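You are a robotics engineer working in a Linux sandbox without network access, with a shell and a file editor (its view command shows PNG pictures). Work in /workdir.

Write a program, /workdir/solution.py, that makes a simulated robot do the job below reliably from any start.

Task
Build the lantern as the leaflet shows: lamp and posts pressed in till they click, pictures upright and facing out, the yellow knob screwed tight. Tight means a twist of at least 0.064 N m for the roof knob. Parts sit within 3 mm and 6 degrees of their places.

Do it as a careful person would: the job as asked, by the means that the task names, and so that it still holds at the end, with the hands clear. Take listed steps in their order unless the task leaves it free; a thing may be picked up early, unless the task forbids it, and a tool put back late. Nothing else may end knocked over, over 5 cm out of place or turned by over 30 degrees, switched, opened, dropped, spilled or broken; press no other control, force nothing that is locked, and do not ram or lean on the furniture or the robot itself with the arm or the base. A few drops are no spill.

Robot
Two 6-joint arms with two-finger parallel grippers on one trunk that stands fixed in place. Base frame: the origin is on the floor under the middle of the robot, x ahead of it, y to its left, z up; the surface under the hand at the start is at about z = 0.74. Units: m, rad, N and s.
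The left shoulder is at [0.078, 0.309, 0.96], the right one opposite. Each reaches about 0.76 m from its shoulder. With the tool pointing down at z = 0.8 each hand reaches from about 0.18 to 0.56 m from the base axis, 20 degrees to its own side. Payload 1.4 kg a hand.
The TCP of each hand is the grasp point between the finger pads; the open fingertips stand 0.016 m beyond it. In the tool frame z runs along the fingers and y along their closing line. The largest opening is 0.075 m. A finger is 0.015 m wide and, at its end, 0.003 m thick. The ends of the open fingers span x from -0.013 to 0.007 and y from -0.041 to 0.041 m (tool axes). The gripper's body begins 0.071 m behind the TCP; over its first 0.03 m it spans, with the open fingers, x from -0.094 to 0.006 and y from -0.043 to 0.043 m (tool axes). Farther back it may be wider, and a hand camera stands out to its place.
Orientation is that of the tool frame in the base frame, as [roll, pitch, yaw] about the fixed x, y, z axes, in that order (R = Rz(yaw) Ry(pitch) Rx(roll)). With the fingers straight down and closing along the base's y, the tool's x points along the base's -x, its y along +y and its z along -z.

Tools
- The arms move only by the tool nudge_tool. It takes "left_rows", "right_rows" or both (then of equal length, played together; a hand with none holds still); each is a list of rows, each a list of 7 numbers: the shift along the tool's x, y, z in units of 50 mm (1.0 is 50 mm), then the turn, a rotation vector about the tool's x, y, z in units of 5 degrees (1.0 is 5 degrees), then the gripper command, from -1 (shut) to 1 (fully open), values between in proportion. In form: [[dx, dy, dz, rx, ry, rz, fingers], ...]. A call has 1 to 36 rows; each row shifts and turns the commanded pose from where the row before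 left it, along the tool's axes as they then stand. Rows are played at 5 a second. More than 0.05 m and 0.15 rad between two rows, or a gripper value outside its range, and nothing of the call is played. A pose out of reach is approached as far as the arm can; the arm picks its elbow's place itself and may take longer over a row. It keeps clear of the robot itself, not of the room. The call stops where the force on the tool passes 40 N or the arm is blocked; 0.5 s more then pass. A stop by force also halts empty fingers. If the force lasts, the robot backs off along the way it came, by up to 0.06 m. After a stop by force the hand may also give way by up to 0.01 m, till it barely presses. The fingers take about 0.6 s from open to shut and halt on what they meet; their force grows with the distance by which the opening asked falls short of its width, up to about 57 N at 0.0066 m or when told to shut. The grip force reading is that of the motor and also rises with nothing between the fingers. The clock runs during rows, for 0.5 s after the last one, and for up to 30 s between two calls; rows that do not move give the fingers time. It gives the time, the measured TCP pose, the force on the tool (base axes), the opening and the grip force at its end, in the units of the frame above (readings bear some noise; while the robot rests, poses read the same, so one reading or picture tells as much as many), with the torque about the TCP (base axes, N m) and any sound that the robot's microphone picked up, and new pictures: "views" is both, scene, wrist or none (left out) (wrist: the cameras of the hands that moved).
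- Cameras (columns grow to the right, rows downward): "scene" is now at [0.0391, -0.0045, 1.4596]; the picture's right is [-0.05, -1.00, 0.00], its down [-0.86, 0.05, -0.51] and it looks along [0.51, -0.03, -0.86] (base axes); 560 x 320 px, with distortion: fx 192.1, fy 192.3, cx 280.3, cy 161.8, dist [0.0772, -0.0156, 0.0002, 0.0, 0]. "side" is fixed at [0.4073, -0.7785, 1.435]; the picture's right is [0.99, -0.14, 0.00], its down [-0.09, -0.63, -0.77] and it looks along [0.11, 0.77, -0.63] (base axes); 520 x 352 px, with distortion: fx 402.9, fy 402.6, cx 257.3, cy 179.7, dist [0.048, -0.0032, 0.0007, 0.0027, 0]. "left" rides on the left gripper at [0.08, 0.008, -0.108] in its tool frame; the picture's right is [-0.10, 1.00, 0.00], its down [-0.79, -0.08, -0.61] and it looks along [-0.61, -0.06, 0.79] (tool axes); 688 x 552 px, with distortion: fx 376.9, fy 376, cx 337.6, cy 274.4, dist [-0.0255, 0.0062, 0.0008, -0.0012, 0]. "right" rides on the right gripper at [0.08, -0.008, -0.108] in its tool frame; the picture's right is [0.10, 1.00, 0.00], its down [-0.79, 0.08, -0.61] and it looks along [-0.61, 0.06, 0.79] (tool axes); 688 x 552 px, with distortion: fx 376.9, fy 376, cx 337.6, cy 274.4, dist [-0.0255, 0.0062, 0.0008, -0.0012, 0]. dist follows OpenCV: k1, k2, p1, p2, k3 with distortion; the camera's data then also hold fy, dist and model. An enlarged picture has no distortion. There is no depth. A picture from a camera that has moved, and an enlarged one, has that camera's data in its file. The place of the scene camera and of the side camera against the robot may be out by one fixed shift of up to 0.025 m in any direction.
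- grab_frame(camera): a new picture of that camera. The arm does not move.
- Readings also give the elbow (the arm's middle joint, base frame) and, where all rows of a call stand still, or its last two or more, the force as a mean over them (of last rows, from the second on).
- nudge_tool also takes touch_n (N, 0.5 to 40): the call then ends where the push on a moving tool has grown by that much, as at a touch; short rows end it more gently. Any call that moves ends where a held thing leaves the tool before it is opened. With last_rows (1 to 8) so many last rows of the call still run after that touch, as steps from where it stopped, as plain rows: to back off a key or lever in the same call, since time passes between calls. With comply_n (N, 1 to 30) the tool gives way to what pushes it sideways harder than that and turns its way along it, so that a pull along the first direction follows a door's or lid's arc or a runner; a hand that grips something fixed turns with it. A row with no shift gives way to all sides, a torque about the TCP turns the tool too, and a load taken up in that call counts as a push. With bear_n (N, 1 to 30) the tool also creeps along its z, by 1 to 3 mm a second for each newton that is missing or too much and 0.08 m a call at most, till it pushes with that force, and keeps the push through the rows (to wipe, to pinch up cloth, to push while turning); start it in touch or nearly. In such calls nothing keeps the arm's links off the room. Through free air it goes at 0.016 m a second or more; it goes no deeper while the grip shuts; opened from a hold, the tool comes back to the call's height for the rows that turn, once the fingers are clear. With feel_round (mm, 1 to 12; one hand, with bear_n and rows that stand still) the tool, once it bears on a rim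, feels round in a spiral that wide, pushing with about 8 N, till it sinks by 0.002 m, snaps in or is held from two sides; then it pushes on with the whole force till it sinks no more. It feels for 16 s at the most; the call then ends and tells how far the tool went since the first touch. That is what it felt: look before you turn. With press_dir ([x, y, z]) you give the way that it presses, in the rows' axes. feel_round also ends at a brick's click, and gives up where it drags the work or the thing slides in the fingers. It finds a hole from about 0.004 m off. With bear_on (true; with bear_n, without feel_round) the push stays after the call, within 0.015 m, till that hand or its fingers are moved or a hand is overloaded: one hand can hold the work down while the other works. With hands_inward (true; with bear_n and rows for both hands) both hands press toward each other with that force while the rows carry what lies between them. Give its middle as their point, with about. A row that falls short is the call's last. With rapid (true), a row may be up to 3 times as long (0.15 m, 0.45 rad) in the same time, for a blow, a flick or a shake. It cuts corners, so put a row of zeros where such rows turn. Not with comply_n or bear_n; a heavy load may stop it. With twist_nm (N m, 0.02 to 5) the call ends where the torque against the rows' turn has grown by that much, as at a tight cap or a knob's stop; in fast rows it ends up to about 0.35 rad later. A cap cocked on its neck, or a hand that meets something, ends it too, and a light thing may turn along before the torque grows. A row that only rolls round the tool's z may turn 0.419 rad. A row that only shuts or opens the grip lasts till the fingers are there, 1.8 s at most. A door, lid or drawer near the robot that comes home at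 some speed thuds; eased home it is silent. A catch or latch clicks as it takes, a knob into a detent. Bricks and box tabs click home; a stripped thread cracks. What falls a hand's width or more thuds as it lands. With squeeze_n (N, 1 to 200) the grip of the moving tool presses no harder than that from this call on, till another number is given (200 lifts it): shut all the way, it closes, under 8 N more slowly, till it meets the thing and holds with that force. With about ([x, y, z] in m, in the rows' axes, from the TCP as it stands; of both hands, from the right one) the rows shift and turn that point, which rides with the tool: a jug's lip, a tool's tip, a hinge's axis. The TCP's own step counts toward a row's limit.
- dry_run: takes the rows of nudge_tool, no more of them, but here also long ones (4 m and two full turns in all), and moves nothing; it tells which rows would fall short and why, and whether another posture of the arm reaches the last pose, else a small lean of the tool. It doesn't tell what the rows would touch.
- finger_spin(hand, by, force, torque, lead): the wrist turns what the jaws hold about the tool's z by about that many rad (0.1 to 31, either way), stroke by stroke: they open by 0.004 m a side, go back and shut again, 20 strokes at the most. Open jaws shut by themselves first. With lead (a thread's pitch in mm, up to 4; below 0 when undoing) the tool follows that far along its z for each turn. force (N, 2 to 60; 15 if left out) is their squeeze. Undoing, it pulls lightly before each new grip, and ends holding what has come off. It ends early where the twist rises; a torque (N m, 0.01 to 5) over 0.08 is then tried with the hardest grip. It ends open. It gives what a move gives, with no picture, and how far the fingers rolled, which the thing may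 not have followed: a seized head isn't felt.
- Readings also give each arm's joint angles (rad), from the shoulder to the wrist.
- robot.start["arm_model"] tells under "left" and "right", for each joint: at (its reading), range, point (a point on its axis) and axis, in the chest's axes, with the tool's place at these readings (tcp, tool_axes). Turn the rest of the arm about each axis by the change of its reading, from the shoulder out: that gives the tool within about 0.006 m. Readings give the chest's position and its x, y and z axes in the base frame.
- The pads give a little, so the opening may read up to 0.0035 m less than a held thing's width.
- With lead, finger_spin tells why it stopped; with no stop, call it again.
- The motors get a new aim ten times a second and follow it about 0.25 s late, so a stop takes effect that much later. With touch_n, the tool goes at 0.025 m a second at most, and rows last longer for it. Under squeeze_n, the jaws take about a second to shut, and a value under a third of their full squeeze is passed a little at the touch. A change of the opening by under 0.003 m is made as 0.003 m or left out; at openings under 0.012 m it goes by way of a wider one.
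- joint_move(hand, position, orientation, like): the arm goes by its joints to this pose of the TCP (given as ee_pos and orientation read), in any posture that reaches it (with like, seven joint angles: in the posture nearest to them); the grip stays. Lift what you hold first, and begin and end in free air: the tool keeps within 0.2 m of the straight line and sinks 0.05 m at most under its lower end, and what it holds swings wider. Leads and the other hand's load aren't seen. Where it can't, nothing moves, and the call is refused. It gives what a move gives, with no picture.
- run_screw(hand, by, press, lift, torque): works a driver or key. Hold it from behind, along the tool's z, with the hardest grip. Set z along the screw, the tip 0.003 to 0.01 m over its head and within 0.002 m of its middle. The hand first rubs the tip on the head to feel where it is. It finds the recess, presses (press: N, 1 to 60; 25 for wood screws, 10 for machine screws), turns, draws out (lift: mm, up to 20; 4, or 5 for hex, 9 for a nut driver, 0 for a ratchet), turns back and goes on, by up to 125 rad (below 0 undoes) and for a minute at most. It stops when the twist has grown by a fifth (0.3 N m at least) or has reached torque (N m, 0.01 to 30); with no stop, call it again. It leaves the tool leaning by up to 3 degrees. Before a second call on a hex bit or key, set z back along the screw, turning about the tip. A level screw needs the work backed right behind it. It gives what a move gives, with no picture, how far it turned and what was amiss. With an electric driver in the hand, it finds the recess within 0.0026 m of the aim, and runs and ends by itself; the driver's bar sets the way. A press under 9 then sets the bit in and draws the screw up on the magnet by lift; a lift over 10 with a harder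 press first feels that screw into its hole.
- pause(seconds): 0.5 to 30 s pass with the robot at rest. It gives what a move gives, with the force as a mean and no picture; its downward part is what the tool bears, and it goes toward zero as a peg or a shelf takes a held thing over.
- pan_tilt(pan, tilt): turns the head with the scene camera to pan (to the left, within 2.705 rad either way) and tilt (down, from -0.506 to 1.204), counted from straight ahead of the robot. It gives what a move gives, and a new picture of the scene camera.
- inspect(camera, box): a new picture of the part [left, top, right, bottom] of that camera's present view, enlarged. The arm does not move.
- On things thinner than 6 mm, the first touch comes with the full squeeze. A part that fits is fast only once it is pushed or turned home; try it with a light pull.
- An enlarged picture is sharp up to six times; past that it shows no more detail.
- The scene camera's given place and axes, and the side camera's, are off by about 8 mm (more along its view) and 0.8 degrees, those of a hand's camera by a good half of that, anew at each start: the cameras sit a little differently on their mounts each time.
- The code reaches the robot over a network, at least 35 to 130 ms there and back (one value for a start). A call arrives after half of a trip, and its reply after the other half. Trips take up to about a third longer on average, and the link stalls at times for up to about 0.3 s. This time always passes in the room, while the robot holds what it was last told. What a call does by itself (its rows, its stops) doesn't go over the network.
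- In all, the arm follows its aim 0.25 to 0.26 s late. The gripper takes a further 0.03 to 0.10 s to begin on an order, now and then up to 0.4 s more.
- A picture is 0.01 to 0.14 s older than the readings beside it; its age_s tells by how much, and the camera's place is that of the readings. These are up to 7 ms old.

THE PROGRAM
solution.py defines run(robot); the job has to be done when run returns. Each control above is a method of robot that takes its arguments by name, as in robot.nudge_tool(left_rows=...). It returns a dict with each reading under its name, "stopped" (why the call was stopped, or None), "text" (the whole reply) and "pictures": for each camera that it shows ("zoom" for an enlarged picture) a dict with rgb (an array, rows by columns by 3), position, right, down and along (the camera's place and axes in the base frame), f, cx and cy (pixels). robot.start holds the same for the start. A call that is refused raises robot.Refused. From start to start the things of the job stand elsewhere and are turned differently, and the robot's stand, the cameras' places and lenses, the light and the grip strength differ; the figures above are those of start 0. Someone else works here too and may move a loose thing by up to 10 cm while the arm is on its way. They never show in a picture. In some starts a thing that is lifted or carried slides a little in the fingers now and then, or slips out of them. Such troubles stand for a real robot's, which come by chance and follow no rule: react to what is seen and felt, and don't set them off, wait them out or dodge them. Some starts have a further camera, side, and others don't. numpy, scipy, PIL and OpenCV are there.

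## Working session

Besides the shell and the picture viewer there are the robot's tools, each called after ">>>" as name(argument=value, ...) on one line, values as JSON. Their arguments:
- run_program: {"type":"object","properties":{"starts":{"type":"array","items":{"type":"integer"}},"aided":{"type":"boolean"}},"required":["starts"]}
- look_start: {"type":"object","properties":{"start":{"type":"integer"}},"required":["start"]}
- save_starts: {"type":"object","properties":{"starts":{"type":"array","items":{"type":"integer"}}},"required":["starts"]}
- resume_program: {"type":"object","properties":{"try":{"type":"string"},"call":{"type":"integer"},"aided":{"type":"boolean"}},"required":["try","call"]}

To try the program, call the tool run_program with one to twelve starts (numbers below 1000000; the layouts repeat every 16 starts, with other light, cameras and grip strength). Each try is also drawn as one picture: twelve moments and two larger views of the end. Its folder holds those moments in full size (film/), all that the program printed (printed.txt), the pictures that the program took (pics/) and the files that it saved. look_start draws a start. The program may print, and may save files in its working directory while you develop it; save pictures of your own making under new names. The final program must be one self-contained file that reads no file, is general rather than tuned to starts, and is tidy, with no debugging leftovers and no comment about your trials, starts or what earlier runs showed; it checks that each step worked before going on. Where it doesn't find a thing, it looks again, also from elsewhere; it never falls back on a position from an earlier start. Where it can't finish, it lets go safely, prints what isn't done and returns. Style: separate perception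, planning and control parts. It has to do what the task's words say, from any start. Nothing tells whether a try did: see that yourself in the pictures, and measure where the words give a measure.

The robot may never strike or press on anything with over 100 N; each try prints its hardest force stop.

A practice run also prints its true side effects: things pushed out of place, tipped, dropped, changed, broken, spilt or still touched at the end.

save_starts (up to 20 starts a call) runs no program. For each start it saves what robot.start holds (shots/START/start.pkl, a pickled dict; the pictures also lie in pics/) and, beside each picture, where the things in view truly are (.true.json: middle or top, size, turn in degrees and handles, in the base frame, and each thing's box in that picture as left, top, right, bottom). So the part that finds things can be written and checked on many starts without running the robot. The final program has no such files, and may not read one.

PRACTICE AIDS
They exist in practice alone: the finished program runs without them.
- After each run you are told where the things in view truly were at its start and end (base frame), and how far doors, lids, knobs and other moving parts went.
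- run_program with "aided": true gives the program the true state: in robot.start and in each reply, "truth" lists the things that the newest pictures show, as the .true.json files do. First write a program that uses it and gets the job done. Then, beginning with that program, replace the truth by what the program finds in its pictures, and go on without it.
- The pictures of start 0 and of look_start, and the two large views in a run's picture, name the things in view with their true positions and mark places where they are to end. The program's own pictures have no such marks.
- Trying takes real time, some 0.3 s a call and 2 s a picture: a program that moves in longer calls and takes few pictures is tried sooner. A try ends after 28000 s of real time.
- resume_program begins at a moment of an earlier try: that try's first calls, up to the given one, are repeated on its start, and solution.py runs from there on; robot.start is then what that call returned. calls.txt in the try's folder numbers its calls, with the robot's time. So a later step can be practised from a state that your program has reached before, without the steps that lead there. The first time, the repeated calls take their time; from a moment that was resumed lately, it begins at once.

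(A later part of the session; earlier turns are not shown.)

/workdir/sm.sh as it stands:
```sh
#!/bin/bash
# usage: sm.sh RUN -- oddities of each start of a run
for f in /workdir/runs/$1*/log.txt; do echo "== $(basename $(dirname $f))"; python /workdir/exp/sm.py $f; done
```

>>> run_program(starts=[17,19,5,6,7,8,9,10,11,12,13,14])

```text
start 17: the program ran to its end; ended at 1602 s after 709 calls; force stops 0; side effects: none; picture: runs/037_start17/film.png
truly, at the start (base frame, m): lantern base middle [0.391, 0.0, 0.753], turned 72.0 degrees; picture panel middle [0.45, -0.18, 0.789], turned -90.0 degrees; picture panel middle [0.51, -0.18, 0.789], turned -90.0 degrees; picture panel middle [0.45, -0.29, 0.789], turned -90.0 degrees; picture panel middle [0.51, -0.29, 0.789], turned -90.0 degrees; lantern roof middle [0.321, -0.195, 0.772], turned 72.0 degrees; corner post middle [0.48, 0.295, 0.798], turned -90.0 degrees; corner post middle [0.48, 0.245, 0.798], turned -90.0 degrees; corner post middle [0.48, 0.195, 0.798], turned -90.0 degrees; corner post middle [0.48, 0.145, 0.798], turned -90.0 degrees; candle lamp middle [0.416, 0.344, 0.758], turned -90.0 degrees; roof knob middle [0.547, 0.167, 0.752], turned 44.0 degrees; leaflet middle [0.695, -0.129, 0.873], turned -76.0 degrees
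truly, at the end (base frame, m): lantern base middle [0.299, -0.089, 0.753], turned 50.0 degrees; picture panel middle [0.267, -0.062, 0.811], turned -130.0 degrees; picture panel middle [0.326, -0.057, 0.811], turned 141.0 degrees; picture panel middle [0.331, -0.116, 0.811], turned 50.0 degrees; picture panel middle [0.273, -0.122, 0.811], turned -40.0 degrees; lantern roof middle [0.299, -0.089, 0.883], turned 50.0 degrees; corner post middle [0.305, -0.148, 0.806], turned -129.0 degrees; corner post middle [0.24, -0.095, 0.806], turned 141.0 degrees; corner post middle [0.358, -0.084, 0.806], turned -129.0 degrees; corner post middle [0.294, -0.03, 0.806], turned 141.0 degrees; candle lamp middle [0.299, -0.089, 0.783], turned 140.0 degrees; roof knob middle [0.299, -0.089, 0.921], turned -55.0 degrees; cap block middle [0.37, -0.78, 0.755], turned -90.0 degrees
Setback: the roof is not where it was
Setback: the panel is not where it was
Setback: the panel is not all the way down
END real 1721s cpu 60s

start 19: the program ran to its end; ended at 1429 s after 638 calls; force stops 0; side effects: none; picture: runs/037_start19/film.png
truly, at the start (base frame, m): lantern base middle [0.367, 0.247, 0.753], turned -93.0 degrees; picture panel middle [0.45, -0.28, 0.789], turned -90.0 degrees; picture panel middle [0.51, -0.28, 0.789], turned -90.0 degrees; picture panel middle [0.45, -0.39, 0.789], turned -90.0 degrees; picture panel middle [0.51, -0.39, 0.789], turned -90.0 degrees; lantern roof middle [0.321, -0.218, 0.772], turned -103.0 degrees; corner post middle [0.48, 0.195, 0.798], turned -90.0 degrees; corner post middle [0.48, 0.145, 0.798], turned -90.0 degrees; corner post middle [0.48, 0.095, 0.798], turned -90.0 degrees; corner post middle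 [0.48, 0.045, 0.798], turned -90.0 degrees; candle lamp middle [0.498, -0.096, 0.758], turned -29.0 degrees; roof knob middle [0.573, 0.2, 0.752], turned 122.0 degrees
truly, at the end (base frame, m): lantern base middle [0.28, -0.092, 0.753], turned -114.0 degrees; picture panel middle [0.242, -0.075, 0.811], turned -114.0 degrees; picture panel middle [0.298, -0.053, 0.811], turned 156.0 degrees; picture panel middle [0.319, -0.108, 0.811], turned 66.0 degrees; picture panel middle [0.264, -0.13, 0.811], turned -24.0 degrees; lantern roof middle [0.28, -0.092, 0.883], turned -114.0 degrees; corner post middle [0.302, -0.147, 0.806], turned 157.0 degrees; corner post middle [0.225, -0.113, 0.806], turned 157.0 degrees; corner post middle [0.336, -0.07, 0.806], turned -114.0 degrees; corner post middle [0.259, -0.036, 0.806], turned 157.0 degrees; candle lamp middle [0.28, -0.092, 0.783], turned -114.0 degrees; roof knob middle [0.28, -0.092, 0.921], turned 73.0 degrees
END real 1513s cpu 49s

start 5: the program ran to its end; ended at 1421 s after 634 calls; force stops 0; side effects: none; picture: runs/037_start5/film.png
truly, at the start (base frame, m): lantern base middle [0.447, -0.018, 0.753], turned -25.0 degrees; picture panel middle [0.45, -0.18, 0.789], turned -90.0 degrees; picture panel middle [0.51, -0.18, 0.789], turned -90.0 degrees; picture panel middle [0.45, -0.29, 0.789], turned -90.0 degrees; picture panel middle [0.51, -0.29, 0.789], turned -90.0 degrees; lantern roof middle [0.317, -0.261, 0.772], turned 121.0 degrees; corner post middle [0.48, 0.295, 0.798], turned -90.0 degrees; corner post middle [0.48, 0.245, 0.798], turned -90.0 degrees; corner post middle [0.48, 0.195, 0.798], turned -90.0 degrees; corner post middle [0.48, 0.145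, 0.798], turned -90.0 degrees; candle lamp middle [0.318, 0.328, 0.758], turned 127.0 degrees; roof knob middle [0.553, 0.22, 0.752], turned 58.0 degrees
truly, at the end (base frame, m): lantern base middle [0.261, -0.077, 0.753], turned -9.0 degrees; picture panel middle [0.22, -0.071, 0.811], turned -99.0 degrees; picture panel middle [0.303, -0.084, 0.811], turned 81.0 degrees; picture panel middle [0.268, -0.036, 0.811], turned 171.0 degrees; picture panel middle [0.255, -0.119, 0.811], turned -9.0 degrees; lantern roof middle [0.261, -0.077, 0.883], turned 171.0 degrees; corner post middle [0.213, -0.112, 0.806], turned 171.0 degrees; corner post middle [0.296, -0.125, 0.806], turned 171.0 degrees; corner post middle [0.226, -0.029, 0.806], turned 172.0 degrees; corner post middle [0.309, -0.042, 0.806], turned 171.0 degrees; candle lamp middle [0.261, -0.077, 0.783], turned 171.0 degrees; roof knob middle [0.261, -0.077, 0.921], turned 6.0 degrees; cap block middle [0.37, -0.78, 0.755], turned -90.0 degrees
Setback: the lamp has not clicked
END real 1565s cpu 52s

start 6: the program ran to its end; ended at 898 s after 455 calls; force stops 0; side effects: none; picture: runs/037_start6/film.png
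truly, at the start (base frame, m): lantern base middle [0.489, -0.047, 0.753], turned -81.0 degrees; picture panel middle [0.5, -0.23, 0.789], turned -90.0 degrees; picture panel middle [0.56, -0.23, 0.789], turned -90.0 degrees; picture panel middle [0.5, -0.34, 0.789], turned -90.0 degrees; picture panel middle [0.56, -0.34, 0.789], turned -90.0 degrees; lantern roof middle [0.361, -0.308, 0.772], turned 60.0 degrees; corner post middle [0.53, 0.245, 0.798], turned -90.0 degrees; corner post middle [0.53, 0.195, 0.798], turned -90.0 degrees; corner post middle [0.53, 0.145, 0.798], turned -90.0 degrees; corner post middle [0.53, 0.095, 0.798], turned -90.0 degrees; candle lamp middle [0.353, 0.312, 0.758], turned -111.0 degrees; roof knob middle [0.331, -0.109, 0.752], turned -93.0 degrees
truly, at the end (base frame, m): lantern base middle [0.489, -0.047, 0.753], turned -81.0 degrees; picture panel middle [0.5, -0.23, 0.789], turned -90.0 degrees; picture panel middle [0.56, -0.23, 0.789], turned -90.0 degrees; picture panel middle [0.5, -0.34, 0.789], turned -90.0 degrees; picture panel middle [0.56, -0.34, 0.789], turned -90.0 degrees; lantern roof middle [0.361, -0.308, 0.772], turned 60.0 degrees; corner post middle [0.53, 0.245, 0.798], turned -90.0 degrees; corner post middle [0.53, 0.195, 0.798], turned -90.0 degrees; corner post middle [0.53, 0.145, 0.798], turned -90.0 degrees; corner post middle [0.53, 0.095, 0.798], turned -90.0 degrees; candle lamp middle [0.355, 0.311, 0.758], turned -21.0 degrees; roof knob middle [0.331, -0.109, 0.752], turned -93.0 degrees
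Setback: the lamp does not go in
Setback: the lamp does not go in
Setback: the lamp does not go in
Setback: the lamp does not go in
Setback: the lamp does not go in
Setback: the lamp does not go in
GAVE UP the lamp
END real 931s cpu 29s

start 7: the program ran to its end; ended at 1413 s after 629 calls; force stops 0; side effects: none; picture: runs/037_start7/film.png
truly, at the start (base frame, m): lantern base middle [0.422, -0.003, 0.753], turned -107.0 degrees; picture panel middle [0.45, -0.18, 0.789], turned -90.0 degrees; picture panel middle [0.51, -0.18, 0.789], turned -90.0 degrees; picture panel middle [0.45, -0.29, 0.789], turned -90.0 degrees; picture panel middle [0.51, -0.29, 0.789], turned -90.0 degrees; lantern roof middle [0.339, -0.241, 0.772], turned 157.0 degrees; corner post middle [0.48, 0.295, 0.798], turned -90.0 degrees; corner post middle [0.48, 0.245, 0.798], turned -90.0 degrees; corner post middle [0.48, 0.195, 0.798], turned -90.0 degrees; corner post middle [0.48, 0.145, 0.798], turned -90.0 degrees; candle lamp middle [0.489, 0.383, 0.758], turned -135.0 degrees; roof knob middle [0.536, 0.079, 0.752], turned 80.0 degrees
truly, at the end (base frame, m): lantern base middle [0.29, -0.094, 0.753], turned -129.0 degrees; picture panel middle [0.316, -0.061, 0.811], turned 141.0 degrees; picture panel middle [0.264, -0.126, 0.811], turned -39.0 degrees; picture panel middle [0.257, -0.067, 0.811], turned -129.0 degrees; picture panel middle [0.322, -0.12, 0.811], turned 51.0 degrees; lantern roof middle [0.29, -0.094, 0.883], turned 141.0 degrees; corner post middle [0.296, -0.153, 0.806], turned -129.0 degrees; corner post middle [0.231, -0.1, 0.806], turned 141.0 degrees; corner post middle [0.349, -0.087, 0.806], turned -129.0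 degrees; corner post middle [0.283, -0.035, 0.806], turned 141.0 degrees; candle lamp middle [0.29, -0.094, 0.783], turned 141.0 degrees; roof knob middle [0.29, -0.094, 0.921], turned -101.0 degrees; cap block middle [0.37, -0.78, 0.755], turned -90.0 degrees
Setback: the left arm was stopped: out of reach
END real 1502s cpu 48s

start 8: the program ran to its end; ended at 680 s after 386 calls; force stops 0; side effects: none; picture: runs/037_start8/film.png
truly, at the start (base frame, m): lantern base middle [0.329, -0.02, 0.753], turned 112.0 degrees; picture panel middle [0.45, -0.18, 0.789], turned -90.0 degrees; picture panel middle [0.51, -0.18, 0.789], turned -90.0 degrees; picture panel middle [0.45, -0.29, 0.789], turned -90.0 degrees; picture panel middle [0.51, -0.29, 0.789], turned -90.0 degrees; lantern roof middle [0.301, -0.24, 0.772], turned -48.0 degrees; corner post middle [0.48, 0.295, 0.798], turned -90.0 degrees; corner post middle [0.48, 0.245, 0.798], turned -90.0 degrees; corner post middle [0.48, 0.195, 0.798], turned -90.0 degrees; corner post middle [0.48, 0.145, 0.798], turned -90.0 degrees; candle lamp middle [0.48, 0.034, 0.758], turned -94.0 degrees; roof knob middle [0.478, -0.061, 0.752], turned 3.0 degrees; cap block middle [0.37, -0.78, 0.755], turned -90.0 degrees; leaflet middle [0.709, 0.004, 0.873], turned -99.0 degrees
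truly, at the end (base frame, m): lantern base middle [0.329, -0.02, 0.753], turned 112.0 degrees; picture panel middle [0.45, -0.18, 0.789], turned -90.0 degrees; picture panel middle [0.51, -0.18, 0.789], turned -90.0 degrees; picture panel middle [0.45, -0.29, 0.789], turned -90.0 degrees; picture panel middle [0.51, -0.29, 0.789], turned -90.0 degrees; lantern roof middle [0.301, -0.24, 0.772], turned -48.0 degrees; corner post middle [0.48, 0.295, 0.798], turned -90.0 degrees; corner post middle [0.48, 0.245, 0.798], turned -90.0 degrees; corner post middle [0.48, 0.195, 0.798], turned -90.0 degrees; corner post middle [0.48, 0.145, 0.798], turned -90.0 degrees; candle lamp middle [0.393, 0.402, 0.758], turned -95.0 degrees; roof knob middle [0.478, -0.061, 0.752], turned 3.0 degrees; cap block middle [0.37, -0.78, 0.755], turned -90.0 degrees
Setback: the lamp does not go in
Setback: the lamp does not go in
Setback: the lamp does not go in
Setback: the lamp does not go in
Setback: the lamp does not go in
Setback: the lamp does not go in
GAVE UP the lamp
END real 683s cpu 25s

start 9: the program ran to its end; ended at 431 s after 162 calls; force stops 0; side effects: none; picture: runs/037_start9/film.png
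truly, at the start (base frame, m): lantern base middle [0.308, 0.044, 0.753], turned -23.0 degrees; picture panel middle [0.45, -0.18, 0.789], turned -90.0 degrees; picture panel middle [0.51, -0.18, 0.789], turned -90.0 degrees; picture panel middle [0.45, -0.29, 0.789], turned -90.0 degrees; picture panel middle [0.51, -0.29, 0.789], turned -90.0 degrees; lantern roof middle [0.315, -0.209, 0.772], turned -117.0 degrees; corner post middle [0.48, 0.295, 0.798], turned -90.0 degrees; corner post middle [0.48, 0.245, 0.798], turned -90.0 degrees; corner post middle [0.48, 0.195, 0.798], turned -90.0 degrees; corner post middle [0.48, 0.145, 0.798], turned -90.0 degrees; candle lamp middle [0.583, 0.38, 0.758], turned -85.0 degrees; roof knob middle [0.576, 0.308, 0.752], turned -37.0 degrees; leaflet middle [0.671, 0.031, 0.873], turned -84.0 degrees
truly, at the end (base frame, m): lantern base middle [0.308, 0.044, 0.753], turned -23.0 degrees; picture panel middle [0.45, -0.18, 0.789], turned -90.0 degrees; picture panel middle [0.51, -0.18, 0.789], turned -90.0 degrees; picture panel middle [0.45, -0.29, 0.789], turned -90.0 degrees; picture panel middle [0.51, -0.29, 0.789], turned -90.0 degrees; lantern roof middle [0.315, -0.209, 0.772], turned -117.0 degrees; corner post middle [0.48, 0.295, 0.798], turned -90.0 degrees; corner post middle [0.48, 0.245, 0.798], turned -90.0 degrees; corner post middle [0.48, 0.195, 0.798], turned -90.0 degrees; corner post middle [0.48, 0.145, 0.798], turned -90.0 degrees; candle lamp middle [0.583, 0.38, 0.758], turned -85.0 degrees; roof knob middle [0.576, 0.308, 0.752], turned -37.0 degrees; cap block middle [0.37, -0.78, 0.755], turned -90.0 degrees
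Setback: the base is nowhere to be seen
Setback: the base is nowhere to be seen
Setback: the base is nowhere to be seen
Setback: the base is nowhere to be seen
Setback: the base is nowhere to be seen
Setback: the base is nowhere to be seen
GAVE UP finding the parts
END real 310s cpu 19s

start 10: the program ran to its end; ended at 1590 s after 716 calls; force stops 0; side effects: none; picture: runs/037_start10/film.png
truly, at the start (base frame, m): lantern base middle [0.383, -0.105, 0.753], turned 32.0 degrees; picture panel middle [0.5, -0.23, 0.789], turned -90.0 degrees; picture panel middle [0.56, -0.23, 0.789], turned -90.0 degrees; picture panel middle [0.5, -0.34, 0.789], turned -90.0 degrees; picture panel middle [0.56, -0.34, 0.789], turned -90.0 degrees; lantern roof middle [0.362, -0.36, 0.772], turned 134.0 degrees; corner post middle [0.53, 0.245, 0.798], turned -90.0 degrees; corner post middle [0.53, 0.195, 0.798], turned -90.0 degrees; corner post middle [0.53, 0.145, 0.798], turned -90.0 degrees; corner post middle [0.53, 0.095, 0.798], turned -90.0 degrees; candle lamp middle [0.566, 0.017, 0.758], turned 177.0 degrees; roof knob middle [0.404, 0.229, 0.752], turned 44.0 degrees
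truly, at the end (base frame, m): lantern base middle [0.308, -0.091, 0.753], turned 8.0 degrees; picture panel middle [0.302, -0.049, 0.811], turned -172.0 degrees; picture panel middle [0.35, -0.085, 0.811], turned 98.0 degrees; picture panel middle [0.314, -0.133, 0.811], turned 8.0 degrees; picture panel middle [0.266, -0.097, 0.811], turned -82.0 degrees; lantern roof middle [0.308, -0.091, 0.883], turned 97.0 degrees; corner post middle [0.355, -0.127, 0.806], turned -172.0 degrees; corner post middle [0.272, -0.138, 0.806], turned -172.0 degrees; corner post middle [0.344, -0.044, 0.806], turned -173.0 degrees; corner post middle [0.26, -0.055, 0.806], turned -172.0 degrees; candle lamp middle [0.308, -0.091, 0.783], turned 98.0 degrees; roof knob middle [0.308, -0.091, 0.921], turned 13.0 degrees
Setback: the lamp does not go in
END real 1718s cpu 53s

start 11: the program ran to its end; ended at 1605 s after 743 calls; force stops 0; side effects: none; picture: runs/037_start11/film.png
truly, at the start (base frame, m): lantern base middle [0.475, -0.212, 0.753], turned 42.0 degrees; picture panel middle [0.45, -0.38, 0.789], turned -90.0 degrees; picture panel middle [0.51, -0.38, 0.789], turned -90.0 degrees; picture panel middle [0.45, -0.49, 0.789], turned -90.0 degrees; picture panel middle [0.51, -0.49, 0.789], turned -90.0 degrees; lantern roof middle [0.314, -0.46, 0.772], turned -147.0 degrees; corner post middle [0.48, 0.095, 0.798], turned -90.0 degrees; corner post middle [0.48, 0.045, 0.798], turned -90.0 degrees; corner post middle [0.48, -0.005, 0.798], turned -90.0 degrees; corner post middle [0.48, -0.055, 0.798], turned -90.0 degrees; candle lamp middle [0.271, -0.21, 0.758], turned -17.0 degrees; roof knob middle [0.273, -0.064, 0.752],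 turned -30.0 degrees
truly, at the end (base frame, m): lantern base middle [0.26, -0.083, 0.753], turned 53.0 degrees; picture panel middle [0.235, -0.117, 0.811], turned -37.0 degrees; picture panel middle [0.227, -0.057, 0.811], turned -127.0 degrees; picture panel middle [0.294, -0.108, 0.811], turned 53.0 degrees; picture panel middle [0.286, -0.049, 0.811], turned 143.0 degrees; lantern roof middle [0.26, -0.083, 0.883], turned -127.0 degrees; corner post middle [0.201, -0.091, 0.806], turned 143.0 degrees; corner post middle [0.252, -0.024, 0.806], turned 142.0 degrees; corner post middle [0.269, -0.141, 0.806], turned -36.0 degrees; corner post middle [0.319, -0.074, 0.806], turned -37.0 degrees; candle lamp middle [0.26, -0.083, 0.784], turned -127.0 degrees; roof knob middle [0.26, -0.083, 0.921], turned 103.0 degrees
Setback: the right arm was stopped: stopped in row 8 (right hand): the held thing left the tool; the commanded pose is now the measured one
Setback: the lamp came out of the base
Setback: the panel is not all the way down
END real 1756s cpu 54s

start 12: the program ran to its end; ended at 759 s after 352 calls; force stops 0; side effects: none; picture: runs/037_start12/film.png
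truly, at the start (base frame, m): lantern base middle [0.47, -0.229, 0.753], turned -103.0 degrees; picture panel middle [0.45, -0.38, 0.789], turned -90.0 degrees; picture panel middle [0.51, -0.38, 0.789], turned -90.0 degrees; picture panel middle [0.45, -0.49, 0.789], turned -90.0 degrees; picture panel middle [0.51, -0.49, 0.789], turned -90.0 degrees; lantern roof middle [0.305, -0.249, 0.772], turned 9.0 degrees; corner post middle [0.48, 0.095, 0.798], turned -90.0 degrees; corner post middle [0.48, 0.045, 0.798], turned -90.0 degrees; corner post middle [0.48, -0.005, 0.798], turned -90.0 degrees; corner post middle [0.48, -0.055, 0.798], turned -90.0 degrees; candle lamp middle [0.51, 0.199, 0.758], turned 23.0 degrees; roof knob middle [0.334, 0.065, 0.752], turned -14.0 degrees; leaflet middle [0.706, -0.274, 0.873], turned -81.0 degrees
truly, at the end (base frame, m): lantern base middle [0.47, -0.229, 0.753], turned -103.0 degrees; picture panel middle [0.45, -0.38, 0.789], turned -90.0 degrees; picture panel middle [0.51, -0.38, 0.789], turned -90.0 degrees; picture panel middle [0.45, -0.49, 0.789], turned -90.0 degrees; picture panel middle [0.51, -0.49, 0.789], turned -90.0 degrees; lantern roof middle [0.305, -0.249, 0.772], turned 9.0 degrees; corner post middle [0.48, 0.095, 0.798], turned -90.0 degrees; corner post middle [0.48, 0.045, 0.798], turned -90.0 degrees; corner post middle [0.48, -0.005, 0.798], turned -90.0 degrees; corner post middle [0.48, -0.055, 0.798], turned -90.0 degrees; candle lamp middle [0.51, 0.199, 0.758], turned 23.0 degrees; roof knob middle [0.334, 0.065, 0.752], turned -14.0 degrees
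Setback: the panel rack is nowhere to be seen
Setback: the panel rack is nowhere to be seen
Setback: the panel rack is nowhere to be seen
Setback: the panel rack is nowhere to be seen
Setback: the panel rack is nowhere to be seen
Setback: the panel rack is nowhere to be seen
GAVE UP finding the parts
END real 670s cpu 115s

start 13: the program ran to its end; ended at 1382 s after 635 calls; force stops 0; side effects: none; picture: runs/037_start13/film.png
truly, at the start (base frame, m): lantern base middle [0.383, -0.08, 0.753], turned 161.0 degrees; picture panel middle [0.45, -0.28, 0.789], turned -90.0 degrees; picture panel middle [0.51, -0.28, 0.789], turned -90.0 degrees; picture panel middle [0.45, -0.39, 0.789], turned -90.0 degrees; picture panel middle [0.51, -0.39, 0.789], turned -90.0 degrees; lantern roof middle [0.286, -0.352, 0.772], turned 168.0 degrees; corner post middle [0.48, 0.195, 0.798], turned -90.0 degrees; corner post middle [0.48, 0.145, 0.798], turned -90.0 degrees; corner post middle [0.48, 0.095, 0.798], turned -90.0 degrees; corner post middle [0.48, 0.045, 0.798], turned -90.0 degrees; candle lamp middle [0.253, -0.192, 0.758], turned -81.0 degrees; roof knob middle [0.305, 0.107, 0.752], turned -14.0 degrees; leaflet middle [0.674, -0.184, 0.873], turned -82.0 degrees
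truly, at the end (base frame, m): lantern base middle [0.28, -0.08, 0.753], turned 160.0 degrees; picture panel middle [0.32, -0.095, 0.811], turned 70.0 degrees; picture panel middle [0.295, -0.041, 0.811], turned 160.0 degrees; picture panel middle [0.266, -0.12, 0.811], turned -20.0 degrees; picture panel middle [0.241, -0.066, 0.811], turned -110.0 degrees; lantern roof middle [0.28, -0.08, 0.883], turned -21.0 degrees; corner post middle [0.226, -0.105, 0.806], turned 160.0 degrees; corner post middle [0.305, -0.134, 0.806], turned 160.0 degrees; corner post middle [0.334, -0.055, 0.806], turned 160.0 degrees; corner post middle [0.255, -0.026, 0.806], turned 160.0 degrees; candle lamp middle [0.28, -0.08, 0.783], turned 160.0 degrees; roof knob middle [0.28, -0.08, 0.921], turned 66.0 degrees
END real 1479s cpu 49s

start 14: the program ran to its end; ended at 239 s after 121 calls; force stops 0; side effects: none; picture: runs/037_start14/film.png
truly, at the start (base frame, m): lantern base middle [0.311, 0.011, 0.753], turned -161.0 degrees; picture panel middle [0.45, -0.13, 0.789], turned -90.0 degrees; picture panel middle [0.51, -0.13, 0.789], turned -90.0 degrees; picture panel middle [0.45, -0.24, 0.789], turned -90.0 degrees; picture panel middle [0.51, -0.24, 0.789], turned -90.0 degrees; lantern roof middle [0.309, -0.231, 0.772], turned -114.0 degrees; corner post middle [0.48, 0.345, 0.798], turned -90.0 degrees; corner post middle [0.48, 0.295, 0.798], turned -90.0 degrees; corner post middle [0.48, 0.245, 0.798], turned -90.0 degrees; corner post middle [0.48, 0.195, 0.798], turned -90.0 degrees; candle lamp middle [0.531, 0.287, 0.758], turned 47.0 degrees; roof knob middle [0.242, 0.135, 0.752], turned -54.0 degrees; leaflet middle [0.724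, 0.032, 0.873], turned -89.0 degrees
truly, at the end (base frame, m): lantern base middle [0.311, 0.011, 0.753], turned -161.0 degrees; picture panel middle [0.45, -0.13, 0.789], turned -90.0 degrees; picture panel middle [0.51, -0.13, 0.789], turned -90.0 degrees; picture panel middle [0.45, -0.24, 0.789], turned -90.0 degrees; picture panel middle [0.51, -0.24, 0.789], turned -90.0 degrees; lantern roof middle [0.309, -0.231, 0.772], turned -114.0 degrees; corner post middle [0.48, 0.345, 0.798], turned -90.0 degrees; corner post middle [0.48, 0.295, 0.798], turned -90.0 degrees; corner post middle [0.48, 0.245, 0.798], turned -90.0 degrees; corner post middle [0.48, 0.195, 0.798], turned -90.0 degrees; candle lamp middle [0.3, 0.494, 0.758], turned 107.0 degrees; roof knob middle [0.242, 0.135, 0.752], turned -54.0 degrees; cap block middle [0.37, -0.73, 0.755], turned -90.0 degrees
Setback: out of the left arm's reach
Setback: out of the left arm's reach
Setback: out of the left arm's reach
Setback: out of the left arm's reach
Setback: out of the left arm's reach
Setback: out of the left arm's reach
GAVE UP the lamp
END real 217s cpu 21s
```

```bash
cd /workdir; ./sm.sh 037
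```

```text
== 037_start10
s3 [75] watch [0.7 -0.5 7.9 0.1 -0.7 0.3] aside 0.8
s3 [84] watch [0.7 -0.4 7.7 0.7 -1.1 -0.2] aside 0.9
s3 [103] watch [0.9 -0.3 7.5 0.6 -0.3 -0.3] aside 1.0
s3 [117] watch [-0.3 -1. 8.5 0.6 -0.6 -1.3] aside 1.1
s3 [119] SETBACK the lamp does not go in
s3 [132] watch [1.1 -0.3 6.4 0.5 -0.4 -0.4] aside 1.2
s12 [433] v223 right panel NOT SEEN 0.48/67 [] [3.3 -0.5 0.9] [0.6 -1. 3.6]
s14 [700] v324 right roof ok 1.00/166 [58, 10] [-4.3 3.2 0.] [-0.1 -0.1 -4.6]
odd 8 wring 0.09 0.13 0.10 0.14 0.17 0.16 0.15 0.19 0.16 0.17 0.14 0.09 0.09 0.19 0.25 0.25 DONE
== 037_start11
s4 [146] >> nudge_tool ['stopped in row 8 (right hand): the held thing left the tool; the commanded pose is now the measured one']
s4 [147] SETBACK the right arm was stopped: stopped in row 8 (right hand): the held thing left th
s4 [166] >> nudge_tool ['heard: pop']
s4 [169] v074 right base NOT SEEN 0.47/50 [] [4.5 1.9 -1.6] [0.7 -1.5 0.6]
s4 [170] v075 right base NOT SEEN 0.42/76 [] [-2.3 1.4 -17.8] [3.2 -8.1 0.9]
s4 [170] SETBACK the lamp came out of the base
s4 [216] >> nudge_tool ['heard: pop']
s10 [387] v174 right panel ok 0.99/136 [66, 1] [-1.4 0.2 -0.6] [-0.2 -0.5 -0.5]
s11 [423] v216 right panel ok 0.99/138 [80, 1] [1.5 -0.1 -0.7] [0.3 0.6 -0.5]
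s11 [442] left True False [0.3 0.1 2. 0.1 1.3 0.]
s11 [442] SETBACK the panel is not all the way down
s12 [478] v252 right post NOT SEEN 0.00/39 [] [-0.3 0.1 -0.] [0.1 -0.1 -0.]
s14 [546] v298 right knob NOT SEEN 0.51/78 [] [-0.2 -0.3 0.] [-0.1 0.1 -0.1]
s14 [547] v299 right knob NOT SEEN 0.49/79 [] [-0.5 -0.7 0.1] [-0.3 0.3 -0.1]
odd 18 wring 0.05 0.09 0.11 0.09 0.08 0.13 0.04 0.03 -0.03 0.13 0.14 0.10 0.14 0.19 0.24 0.25 DONE
== 037_start12
s2 [42] SEARCH panel rack
s2 [86] SETBACK the panel rack is nowhere to be seen
s2 [94] SEARCH panel rack
s2 [139] SETBACK the panel rack is nowhere to be seen
s2 [147] SEARCH panel rack
s2 [192] SETBACK the panel rack is nowhere to be seen
s2 [200] SEARCH panel rack
s2 [245] SETBACK the panel rack is nowhere to be seen
s2 [253] SEARCH panel rack
s2 [298] SETBACK the panel rack is nowhere to be seen
s2 [306] SEARCH panel rack
s2 [351] SETBACK the panel rack is nowhere to be seen
s2 [351] GAVE UP finding the parts
odd 13 wring  FAILED
== 037_start13
s3 [91] watch [0.6 0.6 8.6 0. 0.3 -0.1] aside 0.6
s3 [103] watch [0.5 -0.5 8.4 -1. 0.1 -0.2] aside 0.7
s3 [117] watch [0.4 0.3 8.2 -0.1 -0.4 0.2] aside 0.4
s12 [410] watch [0.5 -1.5 91.7 -0. -0.2 -0.9] aside 2.1
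s12 [415] v231 right post NOT SEEN 0.54/78 [] [-0.6 -0. 0.1] [0.1 0.2 -0.1]
odd 5 wring 0.12 0.20 0.15 0.18 0.23 0.25 DONE
== 037_start14
s3 [53] hold w 39.5 [-0.6 0.2 -0. 0.6 0.2 -10.4] [True]
s3 [85] SETBACK out of the left arm's reach
s3 [90] SETBACK out of the left arm's reach
s3 [95] SETBACK out of the left arm's reach
s3 [100] SETBACK out of the left arm's reach
s3 [105] SETBACK out of the left arm's reach
s3 [110] SETBACK out of the left arm's reach
s3 [110] GAVE UP the lamp
s3 [113] v052 left lamp NOT SEEN 0.55/29 [] [0.2 1.5 0.3] [0.1 0.1 0.1]
odd 9 wring  FAILED
== 037_start17
s2 [36] SEARCH knob
s4 [132] v060 right roof NOT SEEN 0.15/28 [] [1.8 12.6 13.5] [1.9 -2.6 -0.5]
s4 [132] SETBACK the roof is not where it was
s9 [312] v130 right panel NOT SEEN 0.53/76 [] [-0.9 -0. -0.] [-0.1 0.2 -0.6]
s9 [313] v131 right panel NOT SEEN 0.40/76 [] [0.4 -4.5 1.5] [-2.7 -0.1 -2.3]
s9 [313] SETBACK the panel is not where it was
s9 [335] v137 right panel ok 0.99/104 [123, 2] [-1. -1.4 -0.8] [1. -0.6 -0.2]
s9 [352] left True False [0.5 -0. 0.9 0.1 2.1 -0.3]
s12 [429] v215 right panel ok 0.95/104 [73, 4] [-1.8 1.2 -1.] [-0.7 -1.2 -0.1]
s12 [429] hold w 2.1 [3.8 -0.4 1.4 -0.2 -1.2 0.1] [True, True, True, True]
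s12 [451] left True False [-0. -0.1 4.8 0.1 -0.3 0.2]
s12 [451] SETBACK the panel is not all the way down
s14 [592] v302 right knob NOT SEEN 0.79/137 [92] [0.6 -0.5 -0.1] [1.8 2.5 -0.2]
s14 [593] hold w 23.9 [1.7 -0. -0.2 -0.1 -4. -0.] [True, True]
odd 14 wring 0.15 0.21 0.24 0.24 DONE
== 037_start19
s9 [303] v122 right panel NOT SEEN 0.49/100 [] [-3.4 0.5 0.6] [0.9 0.2 -5.2]
s9 [304] v123 right panel NOT SEEN 0.54/74 [] [-6.3 15.5 0.5] [5.3 4. 0.6]
odd 2 wring 0.14 0.20 0.18 0.22 DONE
== 037_start5
s3 [87] push 26 [-0.1 -0.7 -0.9]
s3 [93] SETBACK the lamp has not clicked
s7 [217] watch [1.7 0.5 12.2 0.5 -0.1 -0.1] aside 1.8
s9 [274] v113 right panel NOT SEEN 0.54/110 [] [0.5 -0.5 0.4] [-0.1 0. -0.8]
s10 [309] v140 right panel NOT SEEN 0.48/52 [] [-3.3 -0.1 0.2] [-0.4 4.5 -5.2]
s10 [310] v141 right panel NOT SEEN 0.50/61 [] [-2.9 -3.5 4.5] [-7.2 3.8 -4.7]
s12 [380] v196 right panel NOT SEEN 0.61/86 [52] [-0.4 -1.2 2.] [2.7 0.5 -0.4]
odd 7 wring 0.14 0.15 0.23 0.13 0.17 0.19 0.19 0.17 0.13 0.18 0.21 0.19 DONE
== 037_start6
s1 [34] v021 right roof NOT SEEN 0.50/37 [] [-0.4 -0.1 -0.3] [-0.1 -0.1 0.]
s3 [60] v032 left lamp NOT SEEN 0.49/33 [] [-0.1 0. 0.1] [-0.1 0.4 0.1]
s3 [61] v034 left lamp NOT SEEN 0.42/30 [] [2.5 -1.5 -1.] [4.2 0. 0.2]
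s3 [65] v035 left lamp NOT SEEN 0.47/30 [] [0.2 -0.4 -1.1] [4.8 1.3 -0.]
s3 [66] v037 left lamp NOT SEEN 0.54/34 [] [3.4 -2.5 -0.] [0.9 -0. 3.4]
s3 [66] watch [0.2 -0.4 9. -0.5 -0. 0.] aside 0.5
s3 [69] hold w 36.6 [-1.8 1. 3.3 -0.6 5.1 0.2] [True, True]
s3 [76] v040 left lamp NOT SEEN 0.55/38 [] [1.1 -1.6 0.1] [-0.3 -0.1 0.8]
s3 [77] hold w 36.6 [-0.8 -6. 1.5 -18.4 -1.5 -11.2] [True, True]
s3 [88] watch [0.6 -0.9 9. -0.8 0. 1.3] aside 1.1
s3 [102] watch [0.4 0. 9.1 -0.5 -0.3 1.] aside 0.5
s3 [112] watch [0.6 -0.7 9. -0.2 -0.3 0.4] aside 0.7
s3 [114] SETBACK the lamp does not go in
s3 [130] watch [1.2 -0.5 9. -0.7 -0.4 0.6] aside 1.3
odd 40 wring  FAILED
== 037_start7
s7 [239] >> nudge_tool ["left hand out of reach, approached as far as the arm can: row 3 (row 3: the arm would meet the robot's body; shor
s7 [240] SETBACK the left arm was stopped: out of reach
s11 [358] v174 right panel NOT SEEN 0.31/49 [] [2.5 -0. -0.2] [-1. -2.2 -2.5]
s11 [359] v175 right panel NOT SEEN 0.43/52 [] [3.6 3.3 4.4] [7.1 -4.2 -4.5]
odd 4 wring 0.14 0.17 0.18 0.20 DONE
== 037_start8
s1 [21] v014 left roof NOT SEEN 0.40/186 [] [-0.1 -0.6 0.9] [0.1 -0.3 -0.1]
s3 [88] watch [0.6 -0.7 9. -1.4 -1.1 0.4] aside 1.0
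s3 [98] watch [0.2 -0.2 8.9 -0.2 0.1 0.1] aside 0.2
s3 [107] watch [-0.3 0.6 8.8 -0.1 0.3 0.3] aside 0.6
s3 [117] watch [-0.2 -0.2 8.7 0.2 -0.2 -0.3] aside 0.2
s3 [119] SETBACK the lamp does not go in
s3 [133] watch [0.3 -0.3 9.1 -0.1 0.2 -0.6] aside 0.4
s3 [144] watch [-0.2 0.4 8.7 -0. -0.2 -1.] aside 0.5
s3 [154] watch [0.3 -0.8 9. -0.1 0.1 0.8] aside 0.9
s3 [166] watch [-0.2 -0.4 8.7 -0.1 -0.1 -0.1] aside 0.5
s3 [168] SETBACK the lamp does not go in
s3 [186] watch [-0.1 0.1 8.6 -0. -0.2 -0.7] aside 0.1
s3 [204] watch [-0. -0.2 8.7 -0.2 -0.2 0.7] aside 0.3
s3 [217] watch [1.1 0.3 9.1 -0. -0.6 0.2] aside 1.2
odd 32 wring  FAILED
== 037_start9
s2 [31] SEARCH base
s2 [48] SETBACK the base is nowhere to be seen
s2 [53] SEARCH base
s2 [71] SETBACK the base is nowhere to be seen
s2 [76] SEARCH base
s2 [93] SETBACK the base is nowhere to be seen
s2 [98] SEARCH base
s2 [116] SETBACK the base is nowhere to be seen
s2 [121] SEARCH base
s2 [138] SETBACK the base is nowhere to be seen
s2 [143] SEARCH base
s2 [161] SETBACK the base is nowhere to be seen
s2 [161] GAVE UP finding the parts
odd 13 wring  FAILED
```

```bash
cd /workdir; sed -n '/STEP 3 /,/\[99\]/p' runs/037_start8/log.txt | grep -v "base ok\|settle" | sed 's/  */ /g; s/\[ /[/g; s/ \]/]/g' | cut -c1-130 | head -40; cat mont.py | head -20
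```

```text
[34] STEP 3 the lamp real 69s
[37] v025 scene roof ok 1.00/215 [11] [-0.6 0.7 1.8] [0.2 0.5 0.]
[38] v026 scene knob ok 0.98/137 [1] [0.2 -0. 0.1] [2.9 0.1 -0.2]
[39] v027 scene lamp ok 1.00/80 [0] [0.2 0. -0.1] [0.2 0.8 0.1]
[39] PLAN lamp from [477.1 30.4 758.2] left w18 c=3.2 tilt -20 yaw -4 -> [391.3 416.9 758.1] STAGE 1.6s
[42] v028 left lamp ok 0.94/79 [3] [-0.5 0.9 0.] [-0.4 -6.1 -0.]
[46] v029 left lamp ok 0.68/50 [2] [-0.6 0.5 -0.2] [0.2 -0.2 0.3]
[48] closed 17.0 
[50] v030 left lamp ok 0.86/47 [0] [0.2 0.1 0.1] [0.1 -0.4 0.5]
[50] hold w 17.0 [-0.1 -0. -0. -0.3 -0.5 -0.5] [True]
[52] v031 left lamp ok 0.88/46 [1] [-0.3 0. 0.3] [0.3 -0.3 -0.4]
[52] hold w 17.0 [0.2 -0.1 -0.1 -0.1 -0.1 0.3] [True]
[58] v032 left lamp ok 1.00/78 [1] [0.3 0.8 1.8] [0.5 -2.5 -0.1]
[60] v034 scene roof ok 1.00/214 [7] [-0.5 0.6 1.5] [0.2 0.4 -0.]
[61] v035 scene knob ok 0.96/142 [0] [0.1 -0. 0.] [-0.2 -0.1 -0.1]
[62] v036 scene lamp ok 0.95/58 [2] [2.1 -1.6 0.1] [-0.3 -0.4 -0.]
[62] PLAN lamp from [387.9 398.4 758.3] left w38 c=1.4 tilt -47 yaw 85 -> [324. -22.3 765.8] 0.2s
[65] v037 left lamp ok 0.89/56 [1] [-1.7 -0.8 -0.2] [0. -0.6 -0.]
[71] v038 left lamp ok 0.62/40 [5] [-0.5 1.3 0.5] [-0.6 0.1 -0.2]
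[73] closed 37.0 
[75] v039 left lamp ok 0.72/38 [1] [0.1 0.8 -0.2] [0.2 -0.5 -0.8]
[75] hold w 37.0 [-0.1 0.3 0.3 0.8 -0.1 0.2] [True]
[78] v040 left lamp ok 0.89/48 [8] [0. -0.5 0.9] [-0.9 0.2 1.4]
[78] watch [0.7 3.1 23.8 0. -0.9 2.1] aside 3.3
[84] v042 left lamp ok 1.00/54 [5] [-0.1 -0.3 0.3] [-1.1 0.8 0.1]
[84] watch [0.5 -0.6 12.2 -0.5 -0.2 0.2] aside 0.7
[86] push 3 [-0.4 -0.1 -0.8]
[87] push 5 [0.5 0.2 -1.2]
[88] v044 left lamp ok 1.00/54 [2] [-0.2 -0.3 -0.] [-1.2 0.8 0.2]
[88] watch [0.6 -0.7 9. -1.4 -1.1 0.4] aside 1.0
[91] v046 left lamp ok 1.00/54 [0] [-0. 0. -0.1] [0.1 0.2 -0.1]
[91] watch [0. -1. 16.2 -1.9 -0.7 0.4] aside 1.4
[94] v048 left lamp ok 1.00/54 [0] [-0. 0. -0.] [0.1 0.1 -0.1]
[94] watch [0.3 -0.4 12. -0.1 0.1 0.4] aside 0.5
[96] push 3 [-0.1 0.1 -0.7]
[97] push 5 [0.6 0.7 -0.9]
[98] v050 left lamp ok 1.00/54 [0] [-0.1 0.1 0.1] [0.1 0.4 -0.2]
[98] watch [0.2 -0.2 8.9 -0.2 0.1 0.1] aside 0.2
[101] v052 left lamp ok 1.00/54 [0] [-0.1 -0. -0.1] [-0. 0.4 0.6]
[101] watch [-0.6 -0.7 17.5 -0.8 0.5 0.6] aside 0.9
import sys
from PIL import Image, ImageDraw
def mont(fs,out,cols=3,w=None):
    ims=[Image.open(f).convert('RGB') for f in fs]
    W=w or max(i.width for i in ims)
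    ims=[i.resize((W,int(i.height*W/i.width)),Image.LANCZOS) for i in ims]
    H=max(i.height for i in ims)
    M=Image.new('RGB',(cols*W,((len(ims)+cols-1)//cols)*H))
    for k,(i,f) in enumerate(zip(ims,fs)):
        ImageDraw.Draw(i).text((3,3),f.split('/')[-1],fill=(255,0,255))
        M.paste(i,((k%cols)*W,(k//cols)*H))
    M.save(out)
if __name__=='__main__':
    mont(sys.argv[3:],'/workdir/pics/m.png',int(sys.argv[1]),int(sys.argv[2]) or None)
```

```bash
cd /workdir; R=runs/037_start; python mont.py 3 480 ${R}8/v037_* ${R}8/v042_* ${R}8/v050_* ${R}6/v032_* ${R}6/v035_* ${R}6/v040_*
```

```text
(no output)
```

View /workdir/pics/m.png

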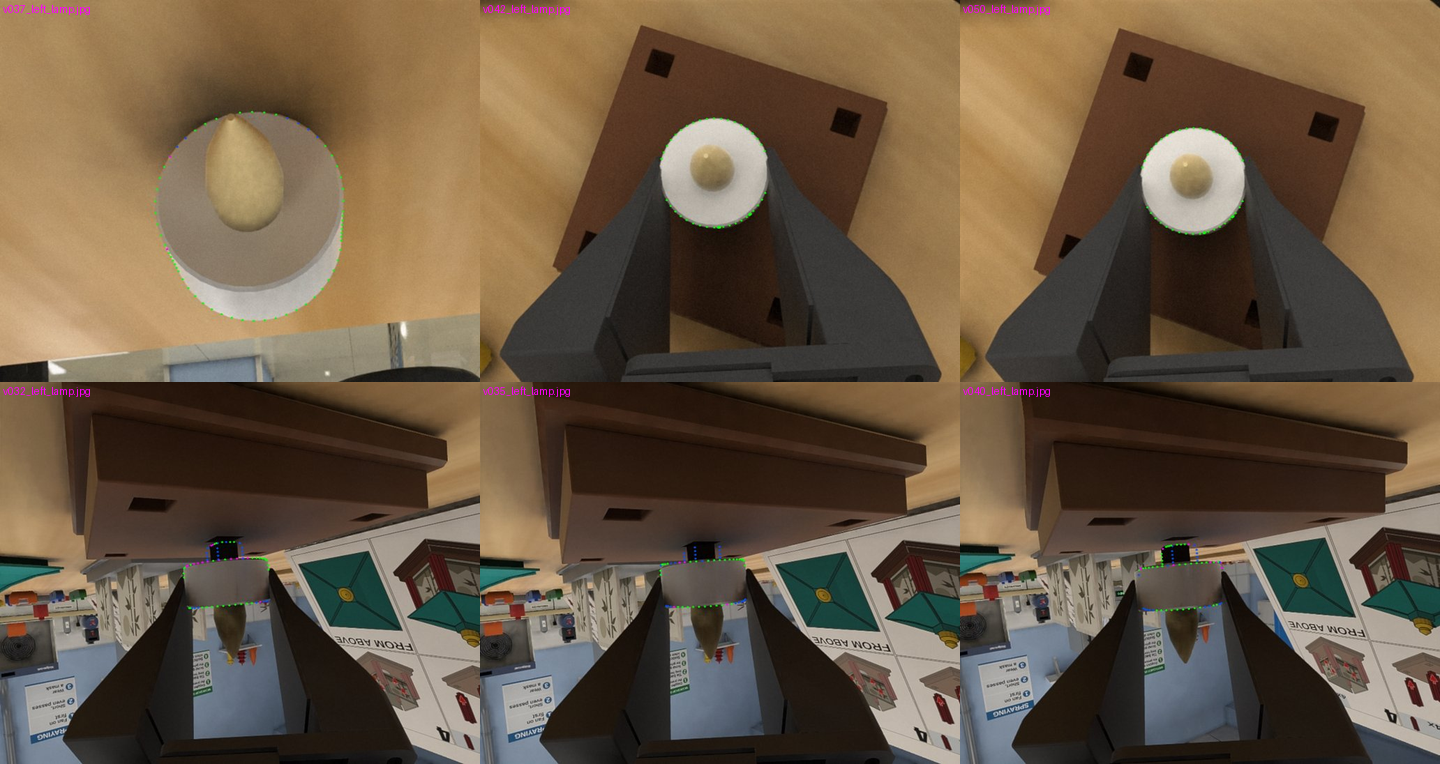

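```bash
cd /workdir; R=runs/037_start; grep "find" ${R}9/log.txt | head -5 | cut -c1-120;  grep "find.*panel" ${R}12/log.txt | head -3| cut -c1-120; ls ${R}9/pics | head -8; python mont.py 3 500 $(ls ${R}9/pics/*scene*.png | sed -n 2p) $(ls ${R}9/*findbase* | head -1) $(ls ${R}12/*findpanelrack* | head -1) ${R}17/v130_* ${R}19/v122_* ${R}5/v140_*
```

```text
[8]     v001 find scene leaflet 0.34/49 [ 686.3 -729.9  852.1] yaw 5 tilt 4
[9]     v002 find scene leaflet 0.16/35 [ 512.8 -301.9  891.8] yaw -0 tilt 1
[10]     v003 find scene roof 1.00/225 [ 314.4 -187.7  771.3] yaw 63 tilt 2
[11]     v004 find scene panel rack 0.92/506 [ 497.9 -222.5  784.5] yaw 1 tilt 1
[12]     v005 find scene stand 0.05/14 [ 190.9 -488.8  745.8] yaw 1 tilt 0
[12]     v005 find scene panel rack 0.59/235 [ 483.8 -327.5  788.7] yaw 0 tilt 1
[13]     v006 find scene panel rack 0.48/74 [ 703.5 -111.5  787.1] yaw -80 tilt 1
[14]     v007 find scene panel rack 0.26/76 [696.4 377.4 798. ] yaw -90 tilt 1
000_left.json
000_left.png
000_right.json
000_right.png
000_scene.json
000_scene.png
000_side.json
000_side.pngls: cannot access 'runs/037_start9/*findbase*': No such file or directory
```

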